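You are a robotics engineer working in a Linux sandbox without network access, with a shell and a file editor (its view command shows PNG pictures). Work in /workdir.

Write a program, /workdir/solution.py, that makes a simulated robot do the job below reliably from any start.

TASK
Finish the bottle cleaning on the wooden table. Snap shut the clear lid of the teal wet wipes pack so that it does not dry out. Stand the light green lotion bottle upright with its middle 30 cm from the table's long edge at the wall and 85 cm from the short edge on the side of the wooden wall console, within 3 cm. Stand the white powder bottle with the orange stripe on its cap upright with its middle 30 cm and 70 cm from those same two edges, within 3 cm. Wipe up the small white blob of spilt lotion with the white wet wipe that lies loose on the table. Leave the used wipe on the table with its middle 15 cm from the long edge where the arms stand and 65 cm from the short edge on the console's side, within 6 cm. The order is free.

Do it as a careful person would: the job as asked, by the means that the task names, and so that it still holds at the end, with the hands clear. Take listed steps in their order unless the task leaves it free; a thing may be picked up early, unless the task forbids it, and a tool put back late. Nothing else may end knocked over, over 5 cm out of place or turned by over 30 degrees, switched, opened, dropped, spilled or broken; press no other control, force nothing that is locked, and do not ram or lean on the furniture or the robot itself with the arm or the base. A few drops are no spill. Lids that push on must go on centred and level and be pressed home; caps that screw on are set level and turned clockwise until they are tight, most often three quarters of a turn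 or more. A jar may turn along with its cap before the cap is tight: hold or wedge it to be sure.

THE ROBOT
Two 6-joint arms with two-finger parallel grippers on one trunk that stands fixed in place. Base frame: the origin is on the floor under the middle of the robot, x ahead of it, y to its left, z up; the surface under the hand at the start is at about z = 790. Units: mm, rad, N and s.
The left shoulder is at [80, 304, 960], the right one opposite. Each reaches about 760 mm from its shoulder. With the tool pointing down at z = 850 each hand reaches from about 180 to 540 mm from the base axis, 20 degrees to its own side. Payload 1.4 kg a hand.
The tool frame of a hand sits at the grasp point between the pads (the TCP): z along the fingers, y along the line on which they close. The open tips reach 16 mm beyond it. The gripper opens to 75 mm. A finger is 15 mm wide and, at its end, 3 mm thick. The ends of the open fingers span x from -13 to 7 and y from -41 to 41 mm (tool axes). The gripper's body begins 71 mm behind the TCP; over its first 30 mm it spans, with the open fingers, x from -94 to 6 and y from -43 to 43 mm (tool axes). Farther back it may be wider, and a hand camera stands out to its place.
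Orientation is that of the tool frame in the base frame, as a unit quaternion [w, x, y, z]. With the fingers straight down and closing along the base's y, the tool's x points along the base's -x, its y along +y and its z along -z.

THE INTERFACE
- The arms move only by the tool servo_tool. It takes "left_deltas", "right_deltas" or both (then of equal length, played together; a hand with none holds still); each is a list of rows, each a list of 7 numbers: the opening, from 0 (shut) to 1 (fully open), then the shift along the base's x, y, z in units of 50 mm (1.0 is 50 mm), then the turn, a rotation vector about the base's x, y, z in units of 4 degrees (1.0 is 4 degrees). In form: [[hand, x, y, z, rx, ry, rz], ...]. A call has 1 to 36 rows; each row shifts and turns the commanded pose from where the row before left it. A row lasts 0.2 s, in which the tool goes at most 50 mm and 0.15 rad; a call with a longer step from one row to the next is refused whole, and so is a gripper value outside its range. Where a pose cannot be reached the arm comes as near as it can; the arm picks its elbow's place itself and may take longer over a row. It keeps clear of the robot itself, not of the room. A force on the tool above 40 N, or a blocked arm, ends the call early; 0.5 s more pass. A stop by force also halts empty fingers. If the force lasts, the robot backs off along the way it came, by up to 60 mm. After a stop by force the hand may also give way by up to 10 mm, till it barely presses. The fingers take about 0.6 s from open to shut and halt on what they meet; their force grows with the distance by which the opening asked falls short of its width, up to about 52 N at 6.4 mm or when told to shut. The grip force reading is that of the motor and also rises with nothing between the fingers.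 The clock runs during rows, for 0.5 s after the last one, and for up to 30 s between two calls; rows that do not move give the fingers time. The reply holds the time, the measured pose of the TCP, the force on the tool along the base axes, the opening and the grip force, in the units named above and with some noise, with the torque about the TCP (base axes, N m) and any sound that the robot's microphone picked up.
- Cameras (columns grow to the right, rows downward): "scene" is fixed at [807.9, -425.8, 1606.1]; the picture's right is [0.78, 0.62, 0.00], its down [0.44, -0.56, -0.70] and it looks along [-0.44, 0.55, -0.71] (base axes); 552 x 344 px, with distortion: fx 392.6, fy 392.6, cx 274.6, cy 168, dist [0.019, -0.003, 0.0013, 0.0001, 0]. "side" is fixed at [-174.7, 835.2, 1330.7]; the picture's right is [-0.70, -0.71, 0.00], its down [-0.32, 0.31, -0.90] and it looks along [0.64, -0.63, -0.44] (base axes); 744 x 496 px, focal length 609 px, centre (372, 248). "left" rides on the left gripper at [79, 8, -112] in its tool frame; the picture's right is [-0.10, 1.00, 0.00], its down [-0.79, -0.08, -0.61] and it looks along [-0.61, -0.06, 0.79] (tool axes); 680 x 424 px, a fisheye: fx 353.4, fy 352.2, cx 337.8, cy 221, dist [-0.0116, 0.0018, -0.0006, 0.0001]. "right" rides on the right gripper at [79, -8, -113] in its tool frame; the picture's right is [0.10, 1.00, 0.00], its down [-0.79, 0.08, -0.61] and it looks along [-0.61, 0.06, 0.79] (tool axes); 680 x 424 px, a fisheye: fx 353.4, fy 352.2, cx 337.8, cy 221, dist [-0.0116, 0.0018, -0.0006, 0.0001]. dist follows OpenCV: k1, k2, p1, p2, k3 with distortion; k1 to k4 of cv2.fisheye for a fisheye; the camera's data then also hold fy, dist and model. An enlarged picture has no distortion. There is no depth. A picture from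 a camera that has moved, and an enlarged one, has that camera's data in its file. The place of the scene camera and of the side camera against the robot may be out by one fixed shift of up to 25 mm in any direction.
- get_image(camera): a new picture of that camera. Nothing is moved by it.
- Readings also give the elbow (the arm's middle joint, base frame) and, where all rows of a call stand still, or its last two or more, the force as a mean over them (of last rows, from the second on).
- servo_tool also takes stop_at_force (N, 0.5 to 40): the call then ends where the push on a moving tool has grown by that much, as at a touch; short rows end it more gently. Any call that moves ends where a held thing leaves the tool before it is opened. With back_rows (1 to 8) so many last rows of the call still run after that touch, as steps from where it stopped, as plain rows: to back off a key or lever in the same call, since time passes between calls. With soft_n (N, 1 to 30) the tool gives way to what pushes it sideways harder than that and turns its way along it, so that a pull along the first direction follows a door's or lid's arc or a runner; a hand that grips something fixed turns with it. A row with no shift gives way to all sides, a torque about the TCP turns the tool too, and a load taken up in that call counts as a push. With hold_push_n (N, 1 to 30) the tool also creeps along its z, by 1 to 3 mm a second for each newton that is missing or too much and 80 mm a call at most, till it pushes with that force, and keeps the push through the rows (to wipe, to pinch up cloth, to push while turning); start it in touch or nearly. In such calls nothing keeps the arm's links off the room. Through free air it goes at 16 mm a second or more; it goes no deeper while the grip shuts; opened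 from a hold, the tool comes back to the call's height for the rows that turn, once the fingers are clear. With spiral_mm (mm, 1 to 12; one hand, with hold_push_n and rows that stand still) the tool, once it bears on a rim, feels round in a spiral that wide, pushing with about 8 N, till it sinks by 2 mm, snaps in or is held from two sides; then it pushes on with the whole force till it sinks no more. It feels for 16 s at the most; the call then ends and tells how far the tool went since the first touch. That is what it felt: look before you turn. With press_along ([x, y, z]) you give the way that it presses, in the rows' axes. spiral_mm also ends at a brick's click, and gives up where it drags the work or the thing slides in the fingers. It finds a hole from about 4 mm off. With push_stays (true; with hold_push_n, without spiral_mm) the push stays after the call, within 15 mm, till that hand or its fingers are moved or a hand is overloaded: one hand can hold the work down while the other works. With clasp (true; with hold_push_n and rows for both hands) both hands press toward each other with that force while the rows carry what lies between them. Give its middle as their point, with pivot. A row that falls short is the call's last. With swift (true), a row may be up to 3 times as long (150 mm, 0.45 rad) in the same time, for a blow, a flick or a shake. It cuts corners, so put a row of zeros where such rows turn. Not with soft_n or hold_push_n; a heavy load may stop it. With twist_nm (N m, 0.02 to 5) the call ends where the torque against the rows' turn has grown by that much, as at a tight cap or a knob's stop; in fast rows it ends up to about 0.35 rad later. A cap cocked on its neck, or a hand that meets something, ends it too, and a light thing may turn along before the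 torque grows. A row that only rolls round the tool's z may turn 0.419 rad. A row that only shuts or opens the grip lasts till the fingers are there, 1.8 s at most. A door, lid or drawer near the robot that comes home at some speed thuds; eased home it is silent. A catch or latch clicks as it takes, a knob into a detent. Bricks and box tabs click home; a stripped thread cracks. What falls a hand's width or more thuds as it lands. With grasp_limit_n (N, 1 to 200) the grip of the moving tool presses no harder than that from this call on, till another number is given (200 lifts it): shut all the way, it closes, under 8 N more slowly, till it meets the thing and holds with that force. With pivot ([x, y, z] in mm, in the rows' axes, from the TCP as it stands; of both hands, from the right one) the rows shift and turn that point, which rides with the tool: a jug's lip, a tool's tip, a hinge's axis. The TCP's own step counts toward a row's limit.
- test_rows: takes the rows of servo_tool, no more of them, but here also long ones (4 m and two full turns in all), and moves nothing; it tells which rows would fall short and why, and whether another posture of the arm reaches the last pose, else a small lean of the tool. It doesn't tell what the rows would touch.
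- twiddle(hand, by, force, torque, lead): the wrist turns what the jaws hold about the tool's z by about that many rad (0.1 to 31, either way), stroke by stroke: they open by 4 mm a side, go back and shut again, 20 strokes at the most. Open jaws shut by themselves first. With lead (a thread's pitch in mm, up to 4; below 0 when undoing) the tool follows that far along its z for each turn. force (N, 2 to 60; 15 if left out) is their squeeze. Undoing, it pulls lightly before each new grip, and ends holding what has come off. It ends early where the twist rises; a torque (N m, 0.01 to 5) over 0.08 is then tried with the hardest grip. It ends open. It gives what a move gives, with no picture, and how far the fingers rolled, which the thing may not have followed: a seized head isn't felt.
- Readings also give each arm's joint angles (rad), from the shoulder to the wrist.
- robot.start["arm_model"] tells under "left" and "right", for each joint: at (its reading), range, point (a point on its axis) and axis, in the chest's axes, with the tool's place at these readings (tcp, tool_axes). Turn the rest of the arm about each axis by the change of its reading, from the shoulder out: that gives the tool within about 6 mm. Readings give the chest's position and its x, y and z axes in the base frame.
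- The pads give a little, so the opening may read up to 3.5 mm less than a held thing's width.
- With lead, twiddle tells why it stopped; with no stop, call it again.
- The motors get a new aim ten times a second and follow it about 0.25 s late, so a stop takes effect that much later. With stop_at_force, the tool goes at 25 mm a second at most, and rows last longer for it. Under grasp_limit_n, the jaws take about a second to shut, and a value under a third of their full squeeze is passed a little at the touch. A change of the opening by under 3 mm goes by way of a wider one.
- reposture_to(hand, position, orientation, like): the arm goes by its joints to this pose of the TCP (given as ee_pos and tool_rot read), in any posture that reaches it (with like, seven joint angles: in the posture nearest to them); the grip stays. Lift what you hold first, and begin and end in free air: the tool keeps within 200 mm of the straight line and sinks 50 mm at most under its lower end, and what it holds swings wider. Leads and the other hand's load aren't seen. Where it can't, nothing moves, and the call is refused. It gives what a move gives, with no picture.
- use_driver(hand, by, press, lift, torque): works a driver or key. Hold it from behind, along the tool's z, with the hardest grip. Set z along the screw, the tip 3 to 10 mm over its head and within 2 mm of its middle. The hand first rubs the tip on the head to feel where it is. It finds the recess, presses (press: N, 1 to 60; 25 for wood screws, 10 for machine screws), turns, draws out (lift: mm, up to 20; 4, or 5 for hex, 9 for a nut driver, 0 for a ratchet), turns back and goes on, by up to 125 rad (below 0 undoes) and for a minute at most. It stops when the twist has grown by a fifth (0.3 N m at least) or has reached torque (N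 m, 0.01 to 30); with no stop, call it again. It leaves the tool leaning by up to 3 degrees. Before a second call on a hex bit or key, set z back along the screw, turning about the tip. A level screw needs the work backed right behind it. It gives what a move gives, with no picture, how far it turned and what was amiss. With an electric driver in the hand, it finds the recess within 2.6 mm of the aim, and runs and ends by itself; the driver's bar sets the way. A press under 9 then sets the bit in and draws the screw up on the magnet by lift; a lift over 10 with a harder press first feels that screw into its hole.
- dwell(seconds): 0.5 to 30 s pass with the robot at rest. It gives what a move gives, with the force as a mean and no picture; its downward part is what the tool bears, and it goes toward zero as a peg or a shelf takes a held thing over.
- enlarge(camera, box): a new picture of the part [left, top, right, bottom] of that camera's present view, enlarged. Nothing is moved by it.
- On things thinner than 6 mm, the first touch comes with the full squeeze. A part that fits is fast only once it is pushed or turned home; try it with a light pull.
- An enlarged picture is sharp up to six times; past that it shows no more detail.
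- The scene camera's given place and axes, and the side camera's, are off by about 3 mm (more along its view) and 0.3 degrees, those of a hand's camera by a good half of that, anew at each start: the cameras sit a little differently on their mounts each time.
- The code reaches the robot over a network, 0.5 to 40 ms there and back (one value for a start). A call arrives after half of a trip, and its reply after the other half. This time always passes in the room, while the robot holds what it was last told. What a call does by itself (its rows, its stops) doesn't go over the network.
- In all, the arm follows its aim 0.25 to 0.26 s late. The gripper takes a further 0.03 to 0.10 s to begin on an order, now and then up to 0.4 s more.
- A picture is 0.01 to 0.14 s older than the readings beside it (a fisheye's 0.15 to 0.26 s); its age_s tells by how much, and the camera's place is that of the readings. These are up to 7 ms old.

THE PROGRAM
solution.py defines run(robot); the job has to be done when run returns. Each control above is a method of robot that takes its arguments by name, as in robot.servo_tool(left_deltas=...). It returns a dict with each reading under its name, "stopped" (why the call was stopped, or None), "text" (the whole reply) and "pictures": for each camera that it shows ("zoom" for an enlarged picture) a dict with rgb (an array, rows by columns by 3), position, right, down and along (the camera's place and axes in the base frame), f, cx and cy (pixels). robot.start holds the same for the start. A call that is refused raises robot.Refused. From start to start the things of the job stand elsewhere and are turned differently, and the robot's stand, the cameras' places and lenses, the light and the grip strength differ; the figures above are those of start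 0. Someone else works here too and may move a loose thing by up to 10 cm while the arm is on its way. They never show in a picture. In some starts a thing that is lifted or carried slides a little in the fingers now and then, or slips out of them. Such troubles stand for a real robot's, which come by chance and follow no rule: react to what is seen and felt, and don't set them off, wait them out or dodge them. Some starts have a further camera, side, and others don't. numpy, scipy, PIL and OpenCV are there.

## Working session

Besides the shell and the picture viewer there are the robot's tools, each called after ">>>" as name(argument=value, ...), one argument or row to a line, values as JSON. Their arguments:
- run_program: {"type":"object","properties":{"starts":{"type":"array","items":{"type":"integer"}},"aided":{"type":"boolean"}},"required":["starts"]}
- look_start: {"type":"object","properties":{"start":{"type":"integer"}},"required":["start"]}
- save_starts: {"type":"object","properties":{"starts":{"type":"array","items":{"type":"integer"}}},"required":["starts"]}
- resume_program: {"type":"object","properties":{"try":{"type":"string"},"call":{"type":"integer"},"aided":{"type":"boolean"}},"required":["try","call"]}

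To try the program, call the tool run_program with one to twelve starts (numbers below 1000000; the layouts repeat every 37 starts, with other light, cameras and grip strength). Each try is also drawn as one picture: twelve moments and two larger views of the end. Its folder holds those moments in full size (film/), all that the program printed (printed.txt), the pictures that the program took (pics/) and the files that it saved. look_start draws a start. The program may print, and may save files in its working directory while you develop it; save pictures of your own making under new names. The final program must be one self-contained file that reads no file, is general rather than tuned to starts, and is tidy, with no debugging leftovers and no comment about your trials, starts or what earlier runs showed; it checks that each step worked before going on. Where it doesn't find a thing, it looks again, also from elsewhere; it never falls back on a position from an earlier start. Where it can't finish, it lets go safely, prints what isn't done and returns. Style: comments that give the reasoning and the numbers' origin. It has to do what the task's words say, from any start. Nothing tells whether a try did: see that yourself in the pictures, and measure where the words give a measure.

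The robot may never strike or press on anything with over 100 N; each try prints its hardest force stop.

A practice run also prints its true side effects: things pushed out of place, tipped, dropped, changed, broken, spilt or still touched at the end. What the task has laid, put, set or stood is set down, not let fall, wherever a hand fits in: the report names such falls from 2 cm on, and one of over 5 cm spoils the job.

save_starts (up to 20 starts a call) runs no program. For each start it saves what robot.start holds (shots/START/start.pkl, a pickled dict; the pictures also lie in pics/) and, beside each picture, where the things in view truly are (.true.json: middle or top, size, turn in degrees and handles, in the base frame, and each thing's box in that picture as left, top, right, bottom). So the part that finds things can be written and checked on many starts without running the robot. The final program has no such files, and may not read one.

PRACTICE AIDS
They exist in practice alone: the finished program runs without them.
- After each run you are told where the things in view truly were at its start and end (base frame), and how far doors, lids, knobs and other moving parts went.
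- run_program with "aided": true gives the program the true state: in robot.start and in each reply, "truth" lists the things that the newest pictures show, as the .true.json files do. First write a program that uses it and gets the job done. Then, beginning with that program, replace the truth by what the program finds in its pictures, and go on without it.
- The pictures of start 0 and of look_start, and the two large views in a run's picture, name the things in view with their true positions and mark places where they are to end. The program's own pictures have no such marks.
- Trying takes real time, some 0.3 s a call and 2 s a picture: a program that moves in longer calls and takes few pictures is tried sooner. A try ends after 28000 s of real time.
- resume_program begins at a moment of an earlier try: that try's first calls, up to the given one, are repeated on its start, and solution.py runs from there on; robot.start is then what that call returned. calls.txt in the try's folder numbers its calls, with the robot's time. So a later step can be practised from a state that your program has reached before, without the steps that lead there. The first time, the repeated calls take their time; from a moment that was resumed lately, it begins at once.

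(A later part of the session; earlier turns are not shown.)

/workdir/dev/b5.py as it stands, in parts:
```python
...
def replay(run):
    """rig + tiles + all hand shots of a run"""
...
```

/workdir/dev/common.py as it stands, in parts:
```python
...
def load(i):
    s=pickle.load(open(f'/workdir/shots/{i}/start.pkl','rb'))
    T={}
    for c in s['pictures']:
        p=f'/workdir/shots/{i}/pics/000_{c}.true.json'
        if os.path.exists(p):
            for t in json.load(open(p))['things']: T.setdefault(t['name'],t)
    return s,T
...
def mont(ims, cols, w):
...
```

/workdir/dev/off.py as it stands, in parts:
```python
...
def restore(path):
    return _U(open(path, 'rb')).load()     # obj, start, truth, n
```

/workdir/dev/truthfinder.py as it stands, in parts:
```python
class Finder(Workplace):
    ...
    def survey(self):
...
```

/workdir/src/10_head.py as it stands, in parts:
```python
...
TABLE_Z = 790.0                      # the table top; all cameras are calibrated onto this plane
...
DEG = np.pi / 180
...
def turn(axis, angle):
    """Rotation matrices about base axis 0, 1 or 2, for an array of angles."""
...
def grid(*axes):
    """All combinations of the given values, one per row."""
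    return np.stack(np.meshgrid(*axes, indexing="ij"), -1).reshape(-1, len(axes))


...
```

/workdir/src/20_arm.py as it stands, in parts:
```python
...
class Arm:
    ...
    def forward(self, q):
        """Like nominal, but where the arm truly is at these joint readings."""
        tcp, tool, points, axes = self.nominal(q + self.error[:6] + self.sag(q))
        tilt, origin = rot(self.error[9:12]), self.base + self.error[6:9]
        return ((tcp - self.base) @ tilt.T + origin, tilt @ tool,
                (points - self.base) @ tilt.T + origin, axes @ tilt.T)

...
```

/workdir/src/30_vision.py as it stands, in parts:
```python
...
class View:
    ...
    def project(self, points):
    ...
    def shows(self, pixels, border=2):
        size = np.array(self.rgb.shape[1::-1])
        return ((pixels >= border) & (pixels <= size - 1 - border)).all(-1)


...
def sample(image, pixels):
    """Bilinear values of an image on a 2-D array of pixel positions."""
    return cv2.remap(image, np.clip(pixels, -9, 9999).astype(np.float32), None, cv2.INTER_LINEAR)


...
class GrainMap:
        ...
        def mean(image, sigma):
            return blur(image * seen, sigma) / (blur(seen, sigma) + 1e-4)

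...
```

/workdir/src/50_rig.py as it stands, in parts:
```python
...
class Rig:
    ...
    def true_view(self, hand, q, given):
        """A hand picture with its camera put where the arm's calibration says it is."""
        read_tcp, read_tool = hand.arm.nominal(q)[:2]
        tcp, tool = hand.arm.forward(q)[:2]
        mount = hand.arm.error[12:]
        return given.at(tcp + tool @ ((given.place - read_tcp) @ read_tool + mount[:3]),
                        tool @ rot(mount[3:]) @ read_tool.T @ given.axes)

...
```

```bash
cd /workdir; cat src/80_job.py; cat dev/truthfinder.py dev/exp6.py
```

```text
# ---------------------------------------------------------------- the job

CARRY_LIFT = 25                      # enough to clear the table, and too little for a fall to do harm
LID_PATH = 52                        # the fingertips' distance from the hinge: 10 mm short of the lid's edge
WIPE_BALLS = [(x, 0, 28, 28) for x in (-40, 0, 35)]    # the pinched wipe hangs like a bow tie along tool x


class Job(Finder):

    # ------------------------------------------------------------ the lid

    def lid_poses(self, heading, pitch):
        """Tool poses that shut the lid: the shut fingers go under it like a blade, and over in an arc.

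        The blade leans toward the hinge, so that the lid's edge rides up on it, and rights itself
        on the way, to press from above.
        """
        angles = np.arange(180, 20, -10) * DEG
        steps = [(-115, 70, 42), (-100, 0, 42),
                 *zip(LID_PATH * np.cos(angles), LID_PATH * np.sin(angles),
                      np.interp(angles, [25 * DEG, 120 * DEG], [10, 42])),
                 (LID_PATH, 12, 5), (LID_PATH, 5, 5), (LID_PATH, 70, 5)]
        across, up, lean = np.array(steps).T
        tips = self.pack.to_base(np.stack([0 * up, across, up], -1) + HINGE)
        tools = rot(lean[:, None] * DEG * self.pack.axes[:, 0])[:, None] @ aim(heading, pitch)
        return tips[:, None] - tools @ TIP, tools

    def shut_lid(self):
        for _ in range(5):
            if self.pack.shut:
                return
            headings = np.concatenate([np.arange(-30, 31, 15), np.arange(150, 211, 15)]) * DEG
            offset, pitch = grid(headings, np.arange(40, 86, 5) * DEG).T
            tcps, tools = self.lid_poses(self.pack.yaw + offset, pitch)
            # Fingers that are steep and square to the hinge are the stiffest.
            risks = [self.risks(hand, tcps, tools, width=0, touched=self.pack.blocks)
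                     + np.sin(offset) ** 2 + 0.3 * np.cos(pitch) for hand in self.hands]
            side, best = np.unravel_index(np.argmin(risks), np.shape(risks))
            if not np.isfinite(risks[side][best]):
                raise Trouble("no hand can get at the lid")
            hand = self.hands[side]
            self.travel(hand, hand.arm.inverse(tcps[0, best], tools[0, best]), opening=0)
            if self.has_moved(self.pack, hand):
                continue
            tcps, tools = self.lid_poses(self.pack.yaw + offset[best, None], pitch[best, None])
            path = hand.arm.inverse(tcps[:, 0], tools[:, 0])
            hand.go(path[1:2], 100)
            hand.settle()
            clicks = self.rig.clicks
            hand.go(path[2:-2], 60)
            hand.settle()
            hand.go(path[-2:-1], 30)
            for push in (3, 7, 12):          # the catch takes at about 5 N
                hand.hold(4, effort=-UP * push)
                if self.rig.clicks > clicks:
                    break
            hand.go(path[-1:], 60, effort=0 * UP)
            self.find(self.pack, hand)
            self.pack.shut = self.rig.clicks > clicks and self.pack.lid < 20 * DEG
        if not self.pack.shut:
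            raise Trouble("the lid does not catch")

    # ------------------------------------------------------------ the bottles

    def stand_risks(self, hand, bottle, spot, heading, pitch, skew):
        """Risk of gripping or leaving a bottle on a spot, and the better way in or out of that grip."""
        tcp, tool = bottle.grip_pose(spot, heading, pitch, skew)
        ways = np.stack(np.broadcast_arrays(-90 * tool[..., 2], 115 * UP))     # from behind, or from above
        tcps = tcp + np.stack([0 * ways + CARRY_LIFT * UP, 0 * ways, ways / 2, ways])
        risks = self.risks(hand, tcps, tool, bottle) + [[0], [0.2]]
        return risks.min(0), ways[risks.argmin(0), np.arange(len(tcp))]

    def moves(self, bottle, hand):
        """Moves that bring a bottle to its goal, or to a stopover from where another grip can.

        Each is (risk, bottle, hand, grip's pitch, skew, start, way in, end, way out), with start
        and end as x, y and the fingers' heading.  The goals lie so far out that only nearly level
        fingers pointing away from the arm reach them, and the grip fixes the pitch.
        """
        pitches = np.arange(10, 171, 5) * DEG
        skew, pitch = grid(np.arange(0, 360, 10) * DEG, pitches).T
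        pick, ways_in = self.stand_risks(hand, bottle, bottle.spot, bottle.yaw + skew, pitch, skew)
        pick += (4.5 / np.maximum(OPEN_WIDTH / 2 - bottle.half_width(skew), 0.1)) ** 2 + 2 * np.sin(skew) ** 2
        ranked = [k for k in np.argsort(pick)[:150] if pick[k] < 9]
        for k in ranked:
            headings = hand.bearing(bottle.goal) + np.arange(-40, 41, 10) * DEG
            place, ways_out = self.stand_risks(hand, bottle, bottle.goal, headings, pitch[k], skew[k])
            j = place.argmin()
            yield (pick[k] + place[j], bottle, hand, pitch[k], skew[k], [*bottle.spot, bottle.yaw + skew[k]],
                   ways_in[k], [*bottle.goal, headings[j]], ways_out[j])
        stops = grid(np.arange(450, 680, 55), np.arange(-40, 41, 10) * DEG, np.arange(-180, 180, 20) * DEG)
        spots = hand.arm.base[:2] + stops[:, :1] * np.stack([np.cos(stops[:, 1]), np.sin(stops[:, 1])], -1)
        apart = np.min([norm(spots - other.goal) for other in self.bottles], 0) > 120
        spots, bearings, headings = spots[apart], stops[apart, 1], stops[apart, 1] + stops[apart, 2]
        for k in ranked[:12:3]:
            place, ways_out = self.stand_risks(hand, bottle, spots, headings, pitch[k], skew[k])
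            again = bearings + wrap(headings - skew[k] - bearings, np.pi)
            place += self.stand_risks(hand, bottle, spots, again, 20 * DEG, 0)[0] + norm(spots - bottle.spot) / 1000
            j = place.argmin()
            yield (pick[k] + place[j] + 2, bottle, hand, pitch[k], skew[k], [*bottle.spot, bottle.yaw + skew[k]],
                   ways_in[k], [*spots[j], headings[j]], ways_out[j])

    def carry_path(self, bottle, hand, pitch, skew, start, end):
        """Legs of postures that carry a bottle upright and low around the other things, or None."""
        def postures(states):
            tcp, tool = bottle.grip_pose(states[..., :2], states[..., 2], pitch, skew)
            return hand.arm.inverse(tcp + CARRY_LIFT * UP, tool)

        obstacles, load = self.obstacles(hand, bottle), bottle.balls(pitch, skew)
        start, end = np.array(start), np.array(end)
        start[2], end[2] = wrap(start[2]), wrap(end[2])
        corners = route(start, end, lambda states: clearance(hand.arm, postures(states), obstacles, 50, load),
                        np.array([1, 1, 170]), 20)
        return corners and [postures(np.linspace(a, b, 40)) for a, b in zip(corners, corners[1:])]

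    def stand_bottles(self):
        for _ in range(10):
            left = [bottle for bottle in self.bottles if not bottle.placed]
            if not left:
                return
            moves = [move for bottle in left for hand in self.hands for move in self.moves(bottle, hand)]
            for total, bottle, hand, pitch, skew, start, way_in, end, way_out in sorted(moves, key=lambda m: m[0])[:25]:
                tcp, tool = bottle.grip_pose(start[:2], start[2], pitch, skew)
                ready = hand.arm.inverse(tcp + way_in, tool)
                legs = total < 20 and self.carry_path(bottle, hand, pitch, skew, start, end)
                if legs and self.way(hand, ready):
                    break
            else:
                raise Trouble("no grip brings the %s to its place" % left[0].name)
            self.travel(hand, ready, opening=1)
            hand.settle()
            if self.has_moved(bottle, hand):
                continue
            self.carry(bottle, hand, bottle.grip_pose(bottle.spot, start[2], pitch, skew)[0], legs, way_out)
            bottle.put(*end[:2], end[2] - skew)
            self.find(bottle, hand)
        if not all(bottle.placed for bottle in self.bottles):
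            raise Trouble("a bottle does not stay in its place")

    def carry(self, bottle, hand, tcp, legs, way_out):
        hand.go(hand.line(tcp), 60)
        hand.settle()
        hand.hold(8, opening=0)
        if hand.width < 28:
            raise Trouble("the fingers missed the %s" % bottle.name)
        hand.go(hand.line(tcp + CARRY_LIFT * UP), 50, effort=UP * bottle.weight)
        for leg in legs:
            hand.go(leg[1:], 100)
        hand.settle()
        tcp = hand.arm.forward(hand.target)[0] - CARRY_LIFT * UP
        hand.go(hand.line(tcp), 30)
        hand.hold(4, effort=-UP)             # let the table take the weight
        hand.hold(8, opening=1)
        hand.go(hand.line(tcp + way_out), 60, effort=0 * UP)

    # ------------------------------------------------------------ the wipe

    def tip_poses(self, hand, place, headings, steps):
        """The least risky tool attitude for fingertip steps (along the heading, up) about a place.

        Returns its risk and the postures.
        """
        heading, pitch = grid(headings, np.arange(45, 86, 5) * DEG).T
        tools, (along, up) = aim(heading, pitch), np.array(steps, float).T[..., None, None]
        tcps = [*place[:2], TABLE_Z] + along * turn(2, heading)[..., 0] + up * UP - tools @ TIP
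        touched = [self.top, *self.wipe.blocks, *self.spill.blocks]
        risks = (self.risks(hand, tcps, tools, touched=touched) + np.cos(pitch)
                 + np.sin(heading - np.mean(headings)) ** 2)
        best = risks.argmin()
        return risks[best], hand.arm.inverse(tcps[:, best], tools[best])

    def pinch_poses(self, hand):
        """The fingers close across the wipe's width, which gathers it into a long bow tie."""
        bearing = hand.bearing(self.wipe.spot)
        heading = bearing + wrap(self.wipe.yaw - bearing, np.pi)
        return self.tip_poses(hand, self.wipe.spot, heading + np.arange(-60, 61, 15) * DEG, [(0, 110), (0, 35), (0, 2)])

    def rub_poses(self, hand, spot, side):
        """Come down with one wing on the spot, then rub the wipe's whole length over it three times.

        Crosswise strokes only plough the lotion ahead; lengthwise it stays under the cloth.
        """
        steps = [(30, 70), (30, 4), *[(along, 4) for along in (0, -32, 0, 32) * 3], (32, 70)]
        return self.tip_poses(hand, spot, hand.bearing(spot) + np.arange(-45, 46, 15) * DEG,
                              np.array(steps) * [side, 1])

    def lay_poses(self, hand, spot):
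        return self.tip_poses(hand, spot, hand.bearing(spot) + np.arange(-60, 61, 15) * DEG, [(0, 120), (0, 60), (0, 6)])

    def pick_wipe(self):
        for _ in range(5):
            hand = min(self.hands, key=lambda hand: self.pinch_poses(hand)[0] + self.lay_poses(hand, self.wipe.goal)[0]
                       + self.rub_poses(hand, self.spill.spot, 1)[0])
            danger, path = self.pinch_poses(hand)
            if danger > 9:
                raise Trouble("no hand can get at the wipe")
            self.travel(hand, path[0], opening=50 / OPEN_WIDTH)
            if self.has_moved(self.wipe, hand):
                continue
            hand.go(path[1:2], 120)
            hand.settle()
            hand.go(path[2:], 40)
            hand.hold(3, effort=-UP * 5)     # the fingertips must bear on the cloth to gather it
            hand.hold(7, opening=0)
            hand.go(path[1::-1], 60, effort=0 * UP)
            if self.holds_wipe(hand):
                hand.load = WIPE_BALLS
                return hand
            self.find(self.wipe, hand)
        raise Trouble("the wipe cannot be pinched up")

    def wipe_up(self):
        hand = self.pick_wipe()
        for turn_number in range(10):
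            if self.spill.gone:
                break
            danger, path = self.rub_poses(hand, self.spill.spot, (-1, 1)[turn_number % 2])
            if danger > 9:
                raise Trouble("the hand cannot get at the spilt lotion")
            self.travel(hand, path[0])
            hand.settle()
            hand.go(path[1:2], 50, effort=-UP * 4)
            hand.go(path[2:-1], 40)
            hand.go(path[-1:], 60, effort=0 * UP)
            self.find(self.spill, hand)
        danger, path = self.lay_poses(hand, self.wipe.goal)
        self.travel(hand, path[0])
        hand.go(path[1:], 60)
        hand.hold(6, opening=0.7)
        hand.load = []
        hand.go(path[1::-1], 80)
        self.wipe.put(*self.wipe.goal, 0)
        self.find(self.wipe, hand)


class Finder(Workplace):
    """dev: everything from the aid"""
    def survey(self):
        self.views = self.calibrate()
        T = self.rig.robot.truth; cx, cy, _ = T['wooden table']['top']
        self.bottles = [Bottle('lotion bottle', (74, 39, 189), 130, 73, 2.7), Bottle('powder bottle', (73, 41, 171), 108, 68, 1.5)]
        self.pack, self.wipe, self.spill = Pack('wet wipes pack'), Wipe('wet wipe'), Spill('spill')
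        self.things = [*self.bottles, self.pack, self.wipe, self.spill]
        self.bottles[0].goal, self.bottles[1].goal, self.wipe.goal = np.array([[cx + 100, cy + 100], [cx + 100, cy - 50], [cx - 250, cy - 100]])
        self.top = Block([cx, cy, 690], [400, 750, 100])
        self.fixtures = [Block.between([cx + 400, -2000, 0], [3000, 2000, 3000]), Block([cx + 300, cy - 205, 890], [40, 100, 100]), Block([cx + 100, cy + 320, 810], [50, 40, 20])]
        self.spill.put(cx - 88, cy - 250, 0); self.rubs = 0
        for t in self.things[:4]: self.from_truth(t)
    def from_truth(self, thing):
        t = self.rig.robot.truth[thing.name]
        if thing is self.pack: thing.lid = self.rig.robot.truth['wipes lid']['now'] * DEG
        thing.put(*t['centre'][:2], t.get('yaw', -5) * DEG)
        if t.get('tilt', 0) > 20: raise RuntimeError('fallen ' + thing.name)
    def glance(self, thing, hand):
        self.record(thing, hand, [self.rig.scene_at(np.array([*thing.spot, 850]), 170), self.rig.look(hand)])
    def record(self, thing, hand, views):
        self.rig.robot.shots.append((thing.name, np.array([*thing.spot, thing.yaw]), views, dict(self.rig.robot.truth)))
    def has_moved(self, thing, hand):
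        old = thing.spot; self.glance(thing, hand); self.from_truth(thing)
        if norm(old - thing.spot) > 8: dbg('MOVED', thing.name, old, thing.spot, thing.yaw / DEG); return True
    def find(self, thing, hand):
        old = np.array([*thing.spot, thing.yaw / DEG]); self.glance(thing, hand)
        if thing is self.spill:
            self.rubs += 1; thing.gone = self.rubs >= 2
        else:
            self.from_truth(thing); dbg('found', thing.name, old, '->', thing.spot, round(thing.yaw / DEG), 't', self.rig.reading['time_s'])
    def holds_wipe(self, hand):
        self.glance(self.wipe, hand); dbg('pinch', hand.name, hand.width)
        return self.rig.robot.truth['wet wipe']['centre'][2] > 830
def experiment(robot):
    job = Job(robot); job.survey()
    dbg('cal', len(job.rig.sightings), job.rig.scene_error * [1, 1, 1, 57, 57, 57])
    _P(open('survey.pkl', 'wb')).dump((job.views, None, dict(robot.truth), 0))
    _carry = job.carry
    def carry(bottle, hand, tcp, legs, way_out):
        tool = hand.arm.forward(hand.target)[1]; sk = wrap(np.arctan2(tool[1, 1], tool[0, 1]) - np.pi / 2 - bottle.yaw, np.pi)
        dbg('carry', hand.name, bottle.name, 'pitch %d skew %d legs %d' % (np.round(np.arctan2(-tool[2, 2], -tool[2, 0]) / DEG), np.round(sk / DEG), len(legs)), 'call', len(robot.log))
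        _go = hand.go
        def go(*a, **k):
            _go(*a, **k); job.glance(bottle, hand); t = robot.truth[bottle.name]; p, R = hand.pose()
            dbg('    in hand', (t['centre'] - p) @ R, 'yaw %.0f tilt %s foot %s' % (wrap(t['yaw'] * DEG - np.arctan2(R[1, 1], R[0, 1]) + np.pi / 2, np.pi) / DEG, t['tilt'], t['foot_top_z'][0]), 'w', hand.width, 'miss', p - hand.arm.forward(hand.target)[0], extra(job.rig.reading)[1:])
        hand.go = go
        try: _carry(bottle, hand, tcp, legs, way_out)
        finally: del hand.go
    job.carry = carry
    try:
        for step in (job.shut_lid, job.stand_bottles, job.wipe_up):
            try: step()
            except Trouble as e:
                print(step.__name__, e); dbg('!!', step.__name__, e)
                for h in job.hands: job.rig.look(h)
                job.rig.scene(); return
        for h in job.hands: job.travel(h, PARK)
        job.rig.scene_at(np.array([*job.spill.spot, 790]), 120)
    finally:
        _P(open('shots.pkl', 'wb')).dump((robot.shots, None, None, 0))
```

```bash
cd /workdir; cat build.sh dev/wrap.py dev/off.py dev/pm.py dev/b5.py dev/dry.py dev/common.py; ls runs/017_start1 runs/017_start1/pics | head -80
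```

```text
#!/bin/bash
# ./build.sh            final program;   ./build.sh dev/expN.py   experiment with logging;  FINDER=dev/truthfinder.py replaces src/75_find.py
cd /workdir
F=$(ls src/*.py | grep -v 75_find); F=$(echo $F | sed "s#src/80_job.py#${FINDER:-src/75_find.py} src/80_job.py#")
if [ -z "$1" ]; then cat $F > solution.py; else cat $F "$@" dev/wrap.py > solution.py; fi
python3 -m py_compile solution.py && wc -l solution.py


# ---- dev only
import pickle, time, traceback
np.set_printoptions(precision=1, suppress=True, linewidth=170)
_LOG = open('dev.txt', 'w')
def dbg(*a):
    print(*a, file=_LOG, flush=True)
class Spy:
    def __init__(s, robot):
        s.r = robot; s.start = robot.start; s.Refused = robot.Refused; s.log = []; s.truth = {}; s.base = 0; s.shots = []
        s.see(robot.start)
    def see(s, r):
        for t in r.get('truth', []): s.truth[t['name']] = t
    def __getattr__(s, name):
        def f(**k):
            r = getattr(s.r, name)(**k); s.see(r)
            s.log.append((name, k, {a: (b if a != 'pictures' else {c: {x: y for x, y in p.items() if x != 'rgb'} for c, p in b.items()}) for a, b in r.items()}))
            return r
        return f
    def save(s):
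        pickle.dump((s.start, s.log), open('log.pkl', 'wb'))
class _P(pickle.Pickler):
    def persistent_id(s, o):
        if isinstance(o, Spy): return 'SPY'
        if isinstance(o, type) and globals().get(o.__name__) is o and o.__module__ == Spy.__module__: return o.__name__
class _U(pickle.Unpickler):
    def persistent_load(s, n): return s.spy if n == 'SPY' else globals()[n]
def checkpoint(spy, obj, tag=''):
    n = spy.base + len(spy.log)
    _P(open('ckpt_%d.pkl' % n, 'wb')).dump((obj, spy.start, spy.truth, n)); dbg('checkpoint', n, tag)
def restore(spy, path):
    u = _U(open(path, 'rb')); u.spy = spy
    obj, start, truth, n = u.load()
    if spy is not None: spy.start, spy.truth, spy.base = start, truth, n
    return obj
def extra(reply):
    return [l for l in reply['text'].splitlines() if not l.startswith(('left_', 'right_', 'chest', 'time_s'))]
def run(robot):
    spy = Spy(robot)
    try:
        experiment(spy)
    except Exception:
        print(traceback.format_exc()[-900:]); dbg(traceback.format_exc())
    finally:
        spy.save()
"""offline: load the source files into this namespace"""
import glob, pickle, sys, time
sys.path.insert(0, '/workdir')
from dev.common import load, mont, ortho
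import os
_fs = [f for f in sorted(glob.glob('/workdir/src/*.py')) if '75_find' not in f]
_fs.insert(_fs.index('/workdir/src/80_job.py'), os.environ.get('FINDER', '/workdir/src/75_find.py'))
for _f in _fs:
    exec(compile(open(_f).read(), _f, 'exec'))
np.set_printoptions(precision=1, suppress=True, linewidth=170)
class Spy: pass
class _U(pickle.Unpickler):
    def persistent_load(s, n): return None if n == 'SPY' else globals()[n]
def restore(path):
    return _U(open(path, 'rb')).load()     # obj, start, truth, n
"""montage of a run's pictures: pm.py RUN cols width [glob] [first] [last]"""
import sys, glob, os; sys.path.insert(0,'/workdir')
from dev.common import *
run=glob.glob('/workdir/runs/'+sys.argv[1]+'*')[0]; cols=int(sys.argv[2]); w=int(sys.argv[3])
fs=sorted(glob.glob(run+'/pics/'+(sys.argv[4] if len(sys.argv)>4 else '*')+'.png')); fs=[f for f in fs if '/000_' not in f]
if len(sys.argv)>5: fs=[f for f in fs if int(sys.argv[5])<=int(os.path.basename(f).split('_')[0])<=int(sys.argv[6] if len(sys.argv)>6 else 9999)]
ims=[]
for f in fs:
    im=cv2.imread(f); k=1.0*w/im.shape[1]
    im=cv2.resize(im,None,fx=k,fy=k,interpolation=cv2.INTER_AREA)[:int(w*.66)]
    im=cv2.convertScaleAbs(im,alpha=1.35); cv2.putText(im,os.path.basename(f)[:-4],(3,14),0,.45,(0,255,255),1); ims.append(im)
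cv2.imwrite('/workdir/dev/m0.png',mont(ims,cols,w)); print(len(ims))
import os; os.environ['FINDER']='/workdir/dev/truthfinder.py'
exec(open('/workdir/dev/off.py').read())
import json
def loadpic(f):
    p=json.load(open(f[:-4]+'.json')); p['rgb']=cv2.imread(f)[...,::-1].copy(); return p
class R0: pass
def replay(run):
    """rig + tiles + all hand shots of a run"""
    s,log=pickle.load(open(run+'/log.pkl','rb')); r=R0(); r.start=s; rig=Rig(r)
    fs=[f for f in sorted(glob.glob(run+'/pics/*.png'),key=lambda f:int(os.path.basename(f).split('_')[0])) if '/000_' not in f]
    tiles=[];shots=[];k=0;r0=s;truths=[]
    for n,a,rep in log:
        if n=='servo_tool': r0=rep
        elif n in('get_image','enlarge'):
            f=fs[k];k+=1;cam=list(rep['pictures'])[0]; assert cam in f
            if cam=='zoom':
                if len(tiles)<9: tiles.append(View(loadpic(f)))
            elif cam!='scene': shots.append((rig.hands[cam],np.array(r0[cam+'_joint angles'])[JOINTS],View(loadpic(f)))); truths.append((r0[cam+'_width'],rep.get('truth')))
    return rig,tiles,shots,truths
if __name__=='__main__':
  for st in (0,1,2,24):
    rig,tiles,shots,truths=replay('runs/017_start%d'%st); rig.calibrate(tiles,shots[:16])
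    for h in rig.hands.values():
        e=h.arm.error; print(st,h.name,'J',e[:6]/DEG,'base',e[6:9],e[9:12]/DEG,'mount',e[12:15],e[15:]/DEG)
    for (h,q,g),(w,tr) in zip(shots[16:],truths[16:]):
        if h.name!='left': continue
        v=rig.true_view(h,q,g); f=rig.map.locate(v,8,1.5*DEG); p,R=h.arm.forward(q)[:2]
        ts=[t for t in tr if t['name'] in('lotion bottle','powder bottle') and t['size'][1]<45 and t['size'][0]>70 and norm(t['centre']-p)<80]
        print('   q',(q/DEG).round(),'w',w,(ts[0]['name'][0],(ts[0]['centre']-p)@R) if ts and w<60 else '', ('reg',(f[0].place-v.place)@R,rotvec(f[0].axes@v.axes.T)@R/DEG,len(f[2])) if f else '')
    pickle.dump((rig.scene_error,[h.arm.error for h in rig.hands.values()]),open('dev/cal%d.pkl'%st,'wb'))
"""kinematic dry run: dry.py first last [shift]"""
import os; os.environ['FINDER']='/workdir/dev/truthfinder.py'
exec(open('/workdir/dev/off.py').read())
import copy
LOG=[]
def dbg(*a): LOG.append(a)
class Fake:
    def __init__(s,i,shift):
        s.start,T=load(i); s.truth=copy.deepcopy(T); s.shots=[]; s.t=0
        s.arms={n:Arm(s.start,n) for n in ('left','right')}; s.r=dict(s.start); s.held={}
        s.cmd={n:a.nominal(np.array(s.start[n+'_joint angles'])[JOINTS])[:2] for n,a in s.arms.items()}
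        rng=np.random.default_rng(i+int(shift*1000))
        if shift:
            n=rng.choice(['lotion bottle','powder bottle','powder bottle','wet wipe','wet wipes pack']); t=s.truth[n]; cx,cy,_=T['wooden table']['top']
            for _ in range(100):
                a=rng.uniform(0,6.3); c=np.array(T[n]['centre'])+[100*np.cos(a),100*np.sin(a),0]
                if c[0]>cx-400+(150 if 'pack' in n else 50) and all(norm(c[:2]-T[m]['centre'][:2])>(170 if 'pack' in n+m else 90) for m in ('lotion bottle','powder bottle','wet wipe','wet wipes pack') if m!=n): break
            t['centre']=c.tolist(); t['yaw']=t.get('yaw',0)+rng.uniform(-20,20); s.note='%s->%d,%d'%(n[:8],c[0],c[1])
        else: s.note=''
    def servo_tool(s,**k):
        (key,rows),=k.items(); n=key.split('_')[0]; arm=s.arms[n]; s.r=dict(s.r); text=''
        for row in rows:
            p,R=s.cmd[n]; p=p+np.array(row[1:4])*50; R=rot(np.array(row[4:])*4*DEG)@R; s.cmd[n]=p,R; s.t+=.2
            q=arm.inverse(p,R); q=q+arm.sag(q)
            assert arm.slack(q)>-0.07,('reach',n,q/DEG)
            w=row[0]*75; p,R=arm.forward(q)[:2]
            if n in s.held:
                name,rel,dy,ww=s.held[n]; t=s.truth[name]; t['centre']=(p+R@rel).tolist(); t['yaw']=np.arctan2(R[1,1],R[0,1])/DEG+dy
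                if w>ww+1: del s.held[n]
                w=max(w,ww)
            else:
                for name,ww in (('lotion bottle',39),('powder bottle',39),('wet wipe',2.7)):
                    t=s.truth[name]
                    if w<ww and norm(np.array(t['centre'])-p)<62: s.held[n]=(name,(t['centre']-p)@R,t.get('yaw',0)-np.arctan2(R[1,1],R[0,1])/DEG,ww); w=ww
            c=np.array(s.truth['wet wipes pack']['centre'])
            if norm(p[:2]-c[:2])<45 and p[2]<855 and w<1: s.truth['wipes lid']['now']=0; text='heard: click'
        s.r[n+'_joint angles']=np.insert(q,2,0); s.r[n+'_width']=w; s.t+=.5
        s.r.update(text=text,stopped=None,time_s=s.t); return s.r
Rig.snap=Rig.look=Rig.scene=Rig.scene_at=lambda *a,**k:None
Hand.settle=lambda *a,**k:None
Workplace.tiles=lambda s:[]
Rig.calibrate=lambda *a:True; Rig.true_view=lambda *a:None
_carry=Job.carry
def carry(self,bottle,hand,tcp,legs,way_out):
    tool=hand.arm.forward(hand.target)[1]; sk=wrap(np.arctan2(tool[1,1],tool[0,1])-np.pi/2-bottle.yaw,np.pi)
    OUT.append('%s%s p%d s%d n%d'%(hand.name[0].upper(),bottle.name[0],np.round(np.arctan2(-tool[2,2],-tool[2,0])/DEG),np.round(sk/DEG),len(legs))); _carry(self,bottle,hand,tcp,legs,way_out)
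Job.carry=carry
_tr=Workplace.travel
def travel(self,hand,goal,opening=None):
    n=len(self.way(hand,goal) or []); VIA.append(n-2); _tr(self,hand,goal,opening)
if __name__=='__main__':
  for i in range(int(sys.argv[1]),int(sys.argv[2])):
    OUT=[]; LOG.clear(); f=Fake(i,float(sys.argv[3]) if len(sys.argv)>3 else 0); job=Job(f); t0=time.time()
    for step in ('survey','shut_lid','stand_bottles','wipe_up'):
        try: getattr(job,step)()
        except (Trouble,AssertionError) as e: OUT.append('!! %s %s'%(step,e))
    try:
        for h in job.hands: job.travel(h,PARK)
    except Trouble as e: OUT.append('!! park')
    print(i,f.note,' | '.join(OUT),[l[1][0] for l in LOG if l[0]=='pinch'],'sim %d cpu %d'%(f.t,time.time()-t0),flush=True)
import pickle, json, os, numpy as np, cv2
from scipy.spatial.transform import Rotation as Rot
np.set_printoptions(precision=2,suppress=True,linewidth=160)
def load(i):
    s=pickle.load(open(f'/workdir/shots/{i}/start.pkl','rb'))
    T={}
    for c in s['pictures']:
        p=f'/workdir/shots/{i}/pics/000_{c}.true.json'
        if os.path.exists(p):
            for t in json.load(open(p))['things']: T.setdefault(t['name'],t)
    return s,T
def project(p,X):
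    X=np.asarray(X,float)
    R=np.array([p['right'],p['down'],p['along']],float)
    c=(X-np.array(p['position']))@R.T
    m=p.get('model')
    if m=='fisheye':
        r=np.hypot(c[...,0],c[...,1]); th=np.arctan2(r,c[...,2]); k=p['dist']
        td=th*(1+k[0]*th**2+k[1]*th**4+k[2]*th**6+k[3]*th**8)
        x=c[...,0]/np.maximum(r,1e-9)*td; y=c[...,1]/np.maximum(r,1e-9)*td
    else:
        x=c[...,0]/c[...,2]; y=c[...,1]/c[...,2]
        if m=='radial':
            k1,k2,p1,p2,k3=p['dist']; r2=x*x+y*y; f=1+k1*r2+k2*r2*r2+k3*r2**3
            x,y=x*f+2*p1*x*y+p2*(r2+2*x*x), y*f+p1*(r2+2*y*y)+2*p2*x*y
    return np.stack([p['f']*x+p['cx'],p.get('fy',p['f'])*y+p['cy']],-1)
def ortho(p,x0,x1,y0,y1,z=790,res=2):
    xs=np.arange(x1,x0,-res); ys=np.arange(y1,y0,-res)
    X,Y=np.meshgrid(xs,ys,indexing='ij')
    uv=project(p,np.stack([X,Y,np.full_like(X,z)],-1)).astype(np.float32)
    return cv2.remap(p['rgb'],uv[...,0],uv[...,1],cv2.INTER_LINEAR)
def mont(ims, cols, w):
    ims=[cv2.resize(im,(w,int(im.shape[0]*w/im.shape[1])),interpolation=cv2.INTER_AREA if im.shape[1]>w else cv2.INTER_CUBIC) for im in ims]
    h=max(i.shape[0] for i in ims)
    rows=(len(ims)+cols-1)//cols
    out=np.zeros((rows*h,cols*w,3),np.uint8)
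    for k,im in enumerate(ims):
        out[(k//cols)*h:(k//cols)*h+im.shape[0],(k%cols)*w:(k%cols+1)*w]=im
    return out
runs/017_start1:
calls.txt
dev.txt
film
film.png
log.pkl
pics
printed.txt
shots.pkl
solution.py
survey.pkl

runs/017_start1/pics:
000_left.json
000_left.png
000_right.json
000_right.png
000_scene.json
000_scene.png
000_side.json
000_side.png
006_zoom.json
006_zoom.png
007_zoom.json
007_zoom.png
008_zoom.json
008_zoom.png
009_zoom.json
009_zoom.png
010_zoom.json
010_zoom.png
011_zoom.json
011_zoom.png
012_zoom.json
012_zoom.png
013_zoom.json
013_zoom.png
014_zoom.json
014_zoom.png
018_left.json
018_left.png
021_left.json
021_left.png
025_left.json
025_left.png
028_left.json
028_left.png
032_left.json
032_left.png
035_left.json
035_left.png
039_left.json
039_left.png
043_left.json
043_left.png
048_right.json
048_right.png
051_right.json
051_right.png
055_right.json
055_right.png
058_right.json
058_right.png
062_right.json
062_right.png
065_right.json
065_right.png
069_right.json
069_right.png
073_right.json
073_right.png
077_zoom.json
077_zoom.png
079_right.json
079_right.png
087_zoom.json
087_zoom.png
089_right.json
089_right.png
094_zoom.json
```

```bash
cd /workdir; cat runs/017_start1/dev.txt; cat runs/017_start0/dev.txt; cat runs/017_start2/dev.txt; cat runs/017_start24/dev.txt
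```

```text
cal 15 [ -5.9  -1.9 -16.   -0.1  -0.1   0.2]
found wet wipes pack [ 497. -408.   -7.] -> [ 497. -408.] -7 t 126.4
carry left lotion bottle pitch 30 skew 10 legs 2 call 82
    in hand [34.7  0.4 23.1] yaw -10 tilt 0 foot 790.0 w 74.9 miss [-0.1  1.1 -2.4] []
    in hand [41.8  8.9 26.2] yaw -4 tilt 1 foot 815.0 w 36.9 miss [1.1 0.5 6.3] []
    in hand [-154.   117.4  408.6] yaw -53 tilt 0 foot 790.0 w 36.9 miss [ 1.3 -1.6  4.7] []
    in hand [ -81.9 -286.9  294.8] yaw 82 tilt 0 foot 790.0 w 36.9 miss [ 1.8 -2.  12.3] []
    in hand [ -98.4 -292.6  276.8] yaw 82 tilt 0 foot 790.0 w 36.6 miss [6.7 1.2 9. ] []
    in hand [-128.4 -173.6  356.7] yaw -84 tilt 0 foot 790.0 w 74.9 miss [-1.7 -0.8 -6.5] []
found lotion bottle [750.  250.  -14.1] -> [1028.   57.] -88 t 184.5
carry left powder bottle pitch 25 skew 20 legs 1 call 126
    in hand [32.   0.1 15. ] yaw -20 tilt 0 foot 790.0 w 74.9 miss [-0.3  0.9  0.9] []
    in hand [33.   7.3 13.7] yaw -5 tilt 0 foot 813.0 w 39.0 miss [-2.2  0.9  0.3] []
    in hand [31.3  3.  16.9] yaw -5 tilt 1 foot 802.0 w 39.0 miss [-2.9  1.7 -9.9] []
    in hand [31.4  1.7 18.2] yaw -5 tilt 1 foot 792.0 w 39.0 miss [ 2.2 -1.2  4.9] []
    in hand [ 45.    3.  110.7] yaw -5 tilt 0 foot 790.0 w 74.8 miss [ 2.6 -2.7 13.1] []
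found powder bottle [750.  100.  -36.2] -> [756.  99.] -21 t 227.3
!! stand_bottles no grip brings the lotion bottle to its place
cal 15 [ 10.2   0.9 -21.7   0.2  -0.3  -0. ]
found wet wipes pack [ 447. -108.   -7.] -> [ 447. -108.] -7 t 125.6
carry left lotion bottle pitch 30 skew 0 legs 2 call 84
    in hand [37.8 -0.9 24.9] yaw -0 tilt 0 foot 790.0 w 75.1 miss [-0.7  0.3  0.4] []
    in hand [37.1  7.8 23.5] yaw 0 tilt 2 foot 813.0 w 37.2 miss [-1.  -0.5 -2. ] []
    in hand [  -1.8 -418.6  125.5] yaw 32 tilt 0 foot 790.0 w 37.2 miss [-0.4 -0.1 -0.2] []
    in hand [  31.1 -299.1   79.4] yaw 56 tilt 0 foot 790.0 w 37.2 miss [-1.5  0.7  3.1] []
    in hand [   5.4 -297.6   66.3] yaw 57 tilt 0 foot 790.0 w 37.2 miss [-0.2 -0.2  1.4] []
    in hand [   1.  -297.8  152.1] yaw 57 tilt 0 foot 790.0 w 75.3 miss [ 0.9  0.1 -3.3] []
found lotion bottle [ 700.   550.  -158.7] -> [856. 291.] -102 t 185.2
carry left powder bottle pitch 40 skew 0 legs 1 call 123
    in hand [23.7 -3.1 32.6] yaw 0 tilt 0 foot 790.0 w 75.3 miss [-2.8 -1.5 -2.6] []
    in hand [25.1  8.2 31.7] yaw -0 tilt 1 foot 813.0 w 39.5 miss [-1.5 -1.  -3.1] []
    in hand [30.9  1.4 25.7] yaw -0 tilt 1 foot 816.0 w 39.5 miss [-2.  -0.1  0.6] []
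    in hand [28.8  0.4 24.8] yaw -0 tilt 2 foot 790.0 w 39.5 miss [-1.7 -1.9 -1.6] []
    in hand [ 30.    1.3 114.4] yaw -0 tilt 0 foot 790.0 w 74.6 miss [ 1.2 -2.7 -2.8] []
found powder bottle [ 700.   400.  -171.1] -> [693. 396.] -172 t 236.2
!! stand_bottles no grip brings the lotion bottle to its place
cal 15 [-9.2  6.7 -8.4 -0.1 -0.2  0.2]
found wet wipes pack [ 447. -408.   -7.] -> [ 447. -408.] -7 t 126.5
carry left lotion bottle pitch 30 skew 10 legs 2 call 82
    in hand [36.2  0.7 23. ] yaw -10 tilt 0 foot 790.0 w 74.8 miss [ 0.1 -0.1 -1.2] []
    in hand [36.5  9.5 22.5] yaw -5 tilt 1 foot 815.0 w 37.3 miss [ 0.9 -0.2 -0.2] []
    in hand [32.9  7.4 26.9] yaw -5 tilt 2 foot 817.0 w 37.2 miss [ 1.1 -0.1  1. ] []
    in hand [-108.1 -147.6  319.3] yaw -67 tilt 0 foot 790.0 w 37.1 miss [ 0.9 -0.9  2.8] []
    in hand [-128.1 -150.4  306.3] yaw -68 tilt 0 foot 790.0 w 37.1 miss [ 1.8 -0.7  5.6] []
!! stand_bottles the left arm stopped (left hand out of reach, approached as far as the arm can)
cal 16 [  4.5   0.6 -12.8  -0.   -0.2  -0.2]
found wet wipes pack [ 447. -308.   -7.] -> [ 447. -308.] -7 t 126.0
carry left lotion bottle pitch 40 skew 50 legs 3 call 82
    in hand [32.4  0.9 28.4] yaw -50 tilt 0 foot 790.0 w 75.1 miss [ 0.1 -0.9 -0.7] []
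    in hand [31.6 -1.8 28.3] yaw -32 tilt 0 foot 817.0 w 49.4 miss [-0.3 -0.7  0.3] []
    in hand [30.5 -1.8 28.4] yaw -33 tilt 0 foot 815.0 w 49.4 miss [ 1.2 -0.3 -0.7] []
    in hand [-230.5   10.7  372.6] yaw -58 tilt 0 foot 790.0 w 49.4 miss [-1.  -1.5  0.8] []
    in hand [ -21.  -207.5  127.6] yaw 64 tilt 0 foot 790.0 w 49.4 miss [-0.9 -0.4  3.6] []
    in hand [ -38.7 -208.5  108. ] yaw 63 tilt 0 foot 790.0 w 49.4 miss [ 0.4 -0.9  4. ] []
    in hand [ -45.6 -209.7  189.8] yaw 63 tilt 0 foot 790.0 w 74.6 miss [ 2.8  0.5 -4.8] []
found lotion bottle [700.  350.  -35.5] -> [856. 175.] -102 t 188.7
carry left powder bottle pitch 40 skew -10 legs 1 call 123
    in hand [28.2  0.  31.6] yaw 10 tilt 0 foot 790.0 w 74.6 miss [0.  0.7 1.1] []
    in hand [25.4  3.3 30.4] yaw 7 tilt 1 foot 814.0 w 39.7 miss [-2.2  1.4 -1.8] []
    in hand [27.7 -0.2 29.4] yaw 6 tilt 2 foot 810.0 w 39.7 miss [-2.5  2.2 -3.5] []
    in hand [26.4  1.1 29.5] yaw 7 tilt 0 foot 796.0 w 39.7 miss [0.3 0.1 5.3] []
    in hand [ 35.6   1.1 118.7] yaw 7 tilt 0 foot 790.0 w 74.4 miss [ 2.8 -1.   4.1] []
found powder bottle [ 700.   200.  -178.9] -> [697. 201.] 178 t 242.6
!! stand_bottles no grip brings the lotion bottle to its place
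```

```bash
cd /workdir; cat > dev/c1.py <<'EOF'
exec(open('/workdir/dev/b5.py').read().split("if __name__")[0])
st=int(sys.argv[1])
rig,tiles,shots,truths=replay('runs/017_start%d'%st)
rig.scene_error,es=pickle.load(open('dev/cal%d.pkl'%st,'rb'))
for h,e in zip(rig.hands.values(),es): h.arm.error=e
ims=[]
for k,((h,q,g),(w,tr)) in enumerate(zip(shots,truths)):
    if k<16 or h.name!='left': continue
    v=rig.true_view(h,q,g); p,R=h.arm.forward(q)[:2]
    im=cv2.convertScaleAbs(v.rgb[...,::-1].copy(),alpha=1.3)
    for s in(-1,1):
        for x,z in((6,16),(-10,16),(6,-20),(6,-50)):
            u=v.project(p+R@[x,s*w/2,z]); cv2.circle(im,tuple(np.int32(u)),2,(0,255,255),-1)
    for t in tr:
        if t['name'] in('lotion bottle','powder bottle') and t['size'][1]<45 and t['size'][0]>70:
            a=np.linspace(0,2*np.pi,40); ring=np.stack([np.sign(np.cos(a))*np.abs(np.cos(a))**(2/3)*t['size'][0]/2,np.sign(np.sin(a))*np.abs(np.sin(a))**(2/3)*t['size'][1]/2,0*a],-1)
            for z in t['foot_top_z']:
                P=ring@turn(2,t['yaw']*DEG).T+[*t['centre'][:2],z]
                cv2.polylines(im,[np.int32(v.project(P))],True,(0,0,255),1)
    cv2.putText(im,'%d w%.0f'%(k,w),(3,14),0,.5,(0,255,255),1); ims.append(im)
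a=int(sys.argv[2]); cv2.imwrite('dev/m0.png',mont(ims[a:a+6],2,680)); print(len(ims))
EOF
python3 dev/c1.py 1 0
```

```text
16
```

View /workdir/dev/m0.png

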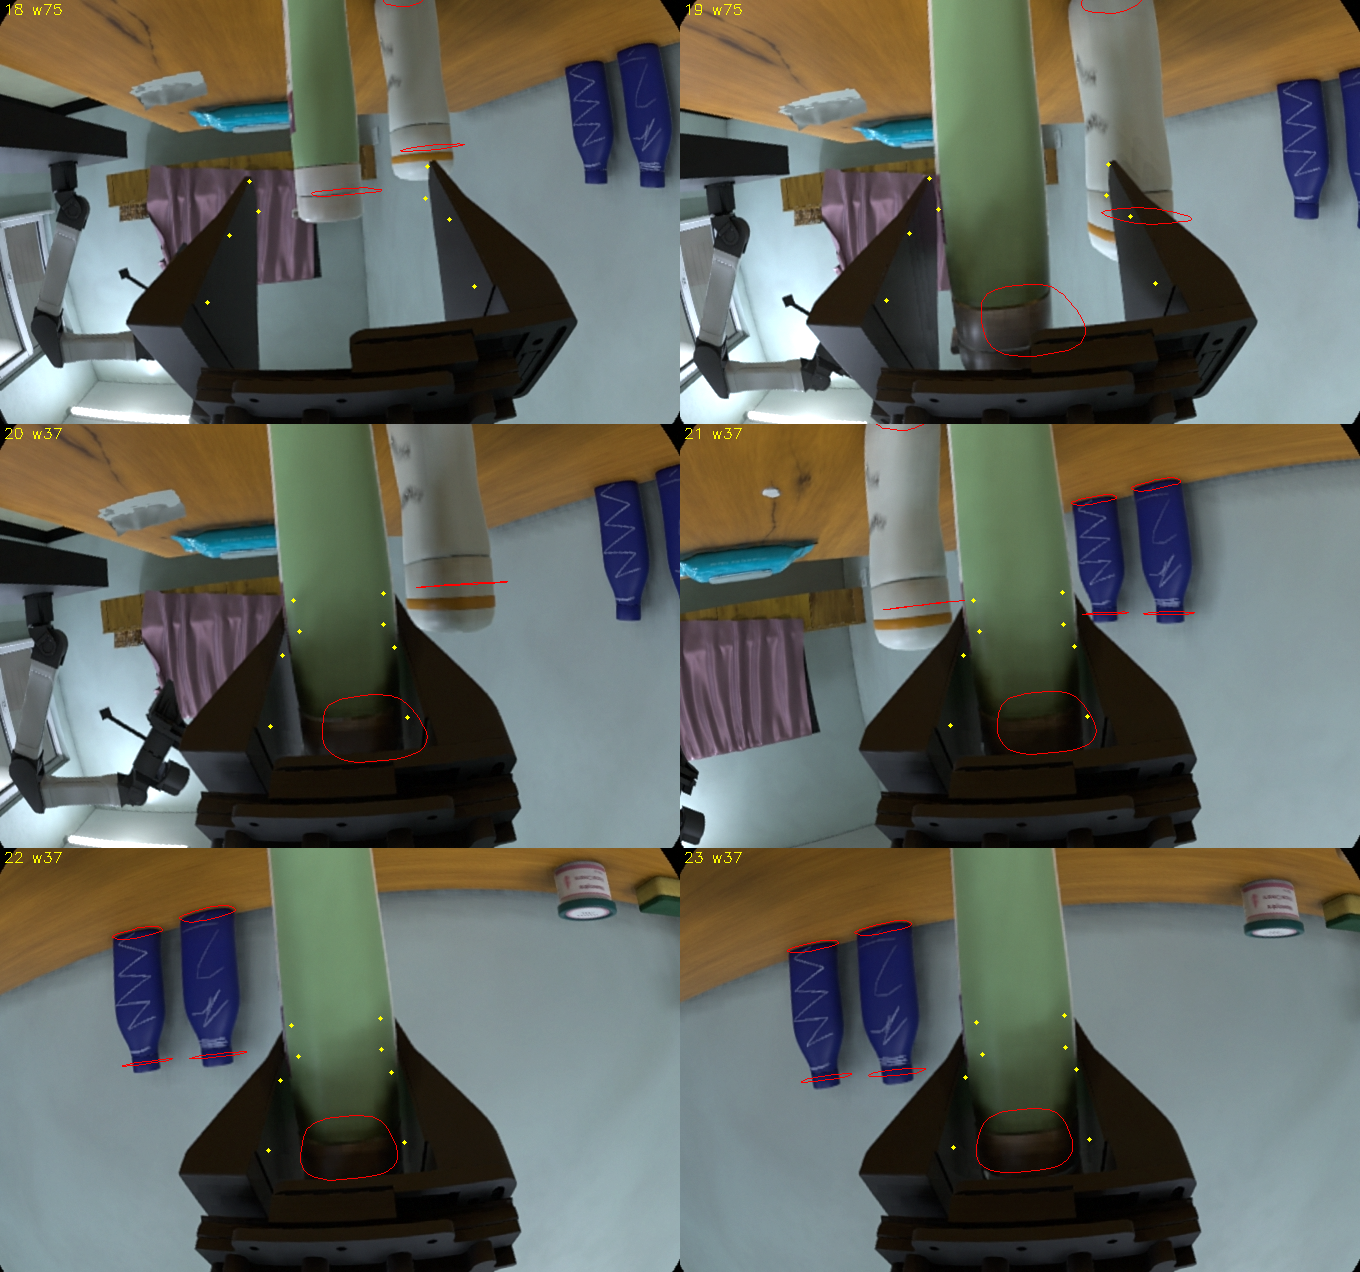

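```bash
cd /workdir; cat > dev/c2.py <<'EOF'
import os; os.environ['FINDER']='/workdir/dev/truthfinder.py'
exec(open('/workdir/dev/off.py').read())
for st in (0,1,2,24):
    views,_,T,_=restore('runs/017_start%d/survey.pkl'%st)
    cx,cy,_=T['wooden table']['top']
    # where is the blob in the calibrated frame, per view?
    xs=np.arange(cx-88.5-60,cx-88.5+60,1.); ys=np.arange(cy-250-60,cy-250+60,1.)
    cells=grid(xs,ys,[TABLE_Z+1]).reshape(len(xs),len(ys),3); out=[]
    for v in views:
        px=v.project(cells)
        if not v.shows(px).all(): continue
        im=sample(v.rgb,px).astype(float); m=(im[...,2]>0.8*im[...,0])&(im.sum(2)>250)
        if 200<m.sum()<900: out.append(cells[m].mean(0)[:2]-[cx-88.5,cy-250])
    print(st,np.array(out).T)
views,_,T,_=restore('runs/017_start1/survey.pkl')
cv2.imwrite('dev/m0.png',mont([cv2.convertScaleAbs(v.rgb[...,::-1],alpha=1.3) for v in views[9:]],4,450))
EOF
python3 dev/c2.py
```

```text
0 [[17.1 16.7 16.4 17.7 15.  14.6 15.1 17.3 17.8]
 [-0.8  1.3 -1.2 -0.8 -0.8 -0.7 -1.4 -0.7  0.9]]
1 [[-1.2 -3.4 -0.8 -2.4 -0.8  0.   0.1 -0.4]
 [-0.5 -0.7  0.1 -1.   0.9 -0.8 -0.5 -0.6]]
2 [[ 0.2 -1.3  0.1 -1.3  1.3 -0.7  0.9 -0.4]
 [ 0.5 -0.5  1.2 -0.4 -0.5  0.4  0.   0.1]]
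24 [[10.2  9.2 11.5 10.6  9.5 10.8  9.7 10.5]
 [-2.4 -3.2 -2.7 -3.1 -1.9 -4.4 -0.9 -2. ]]
```

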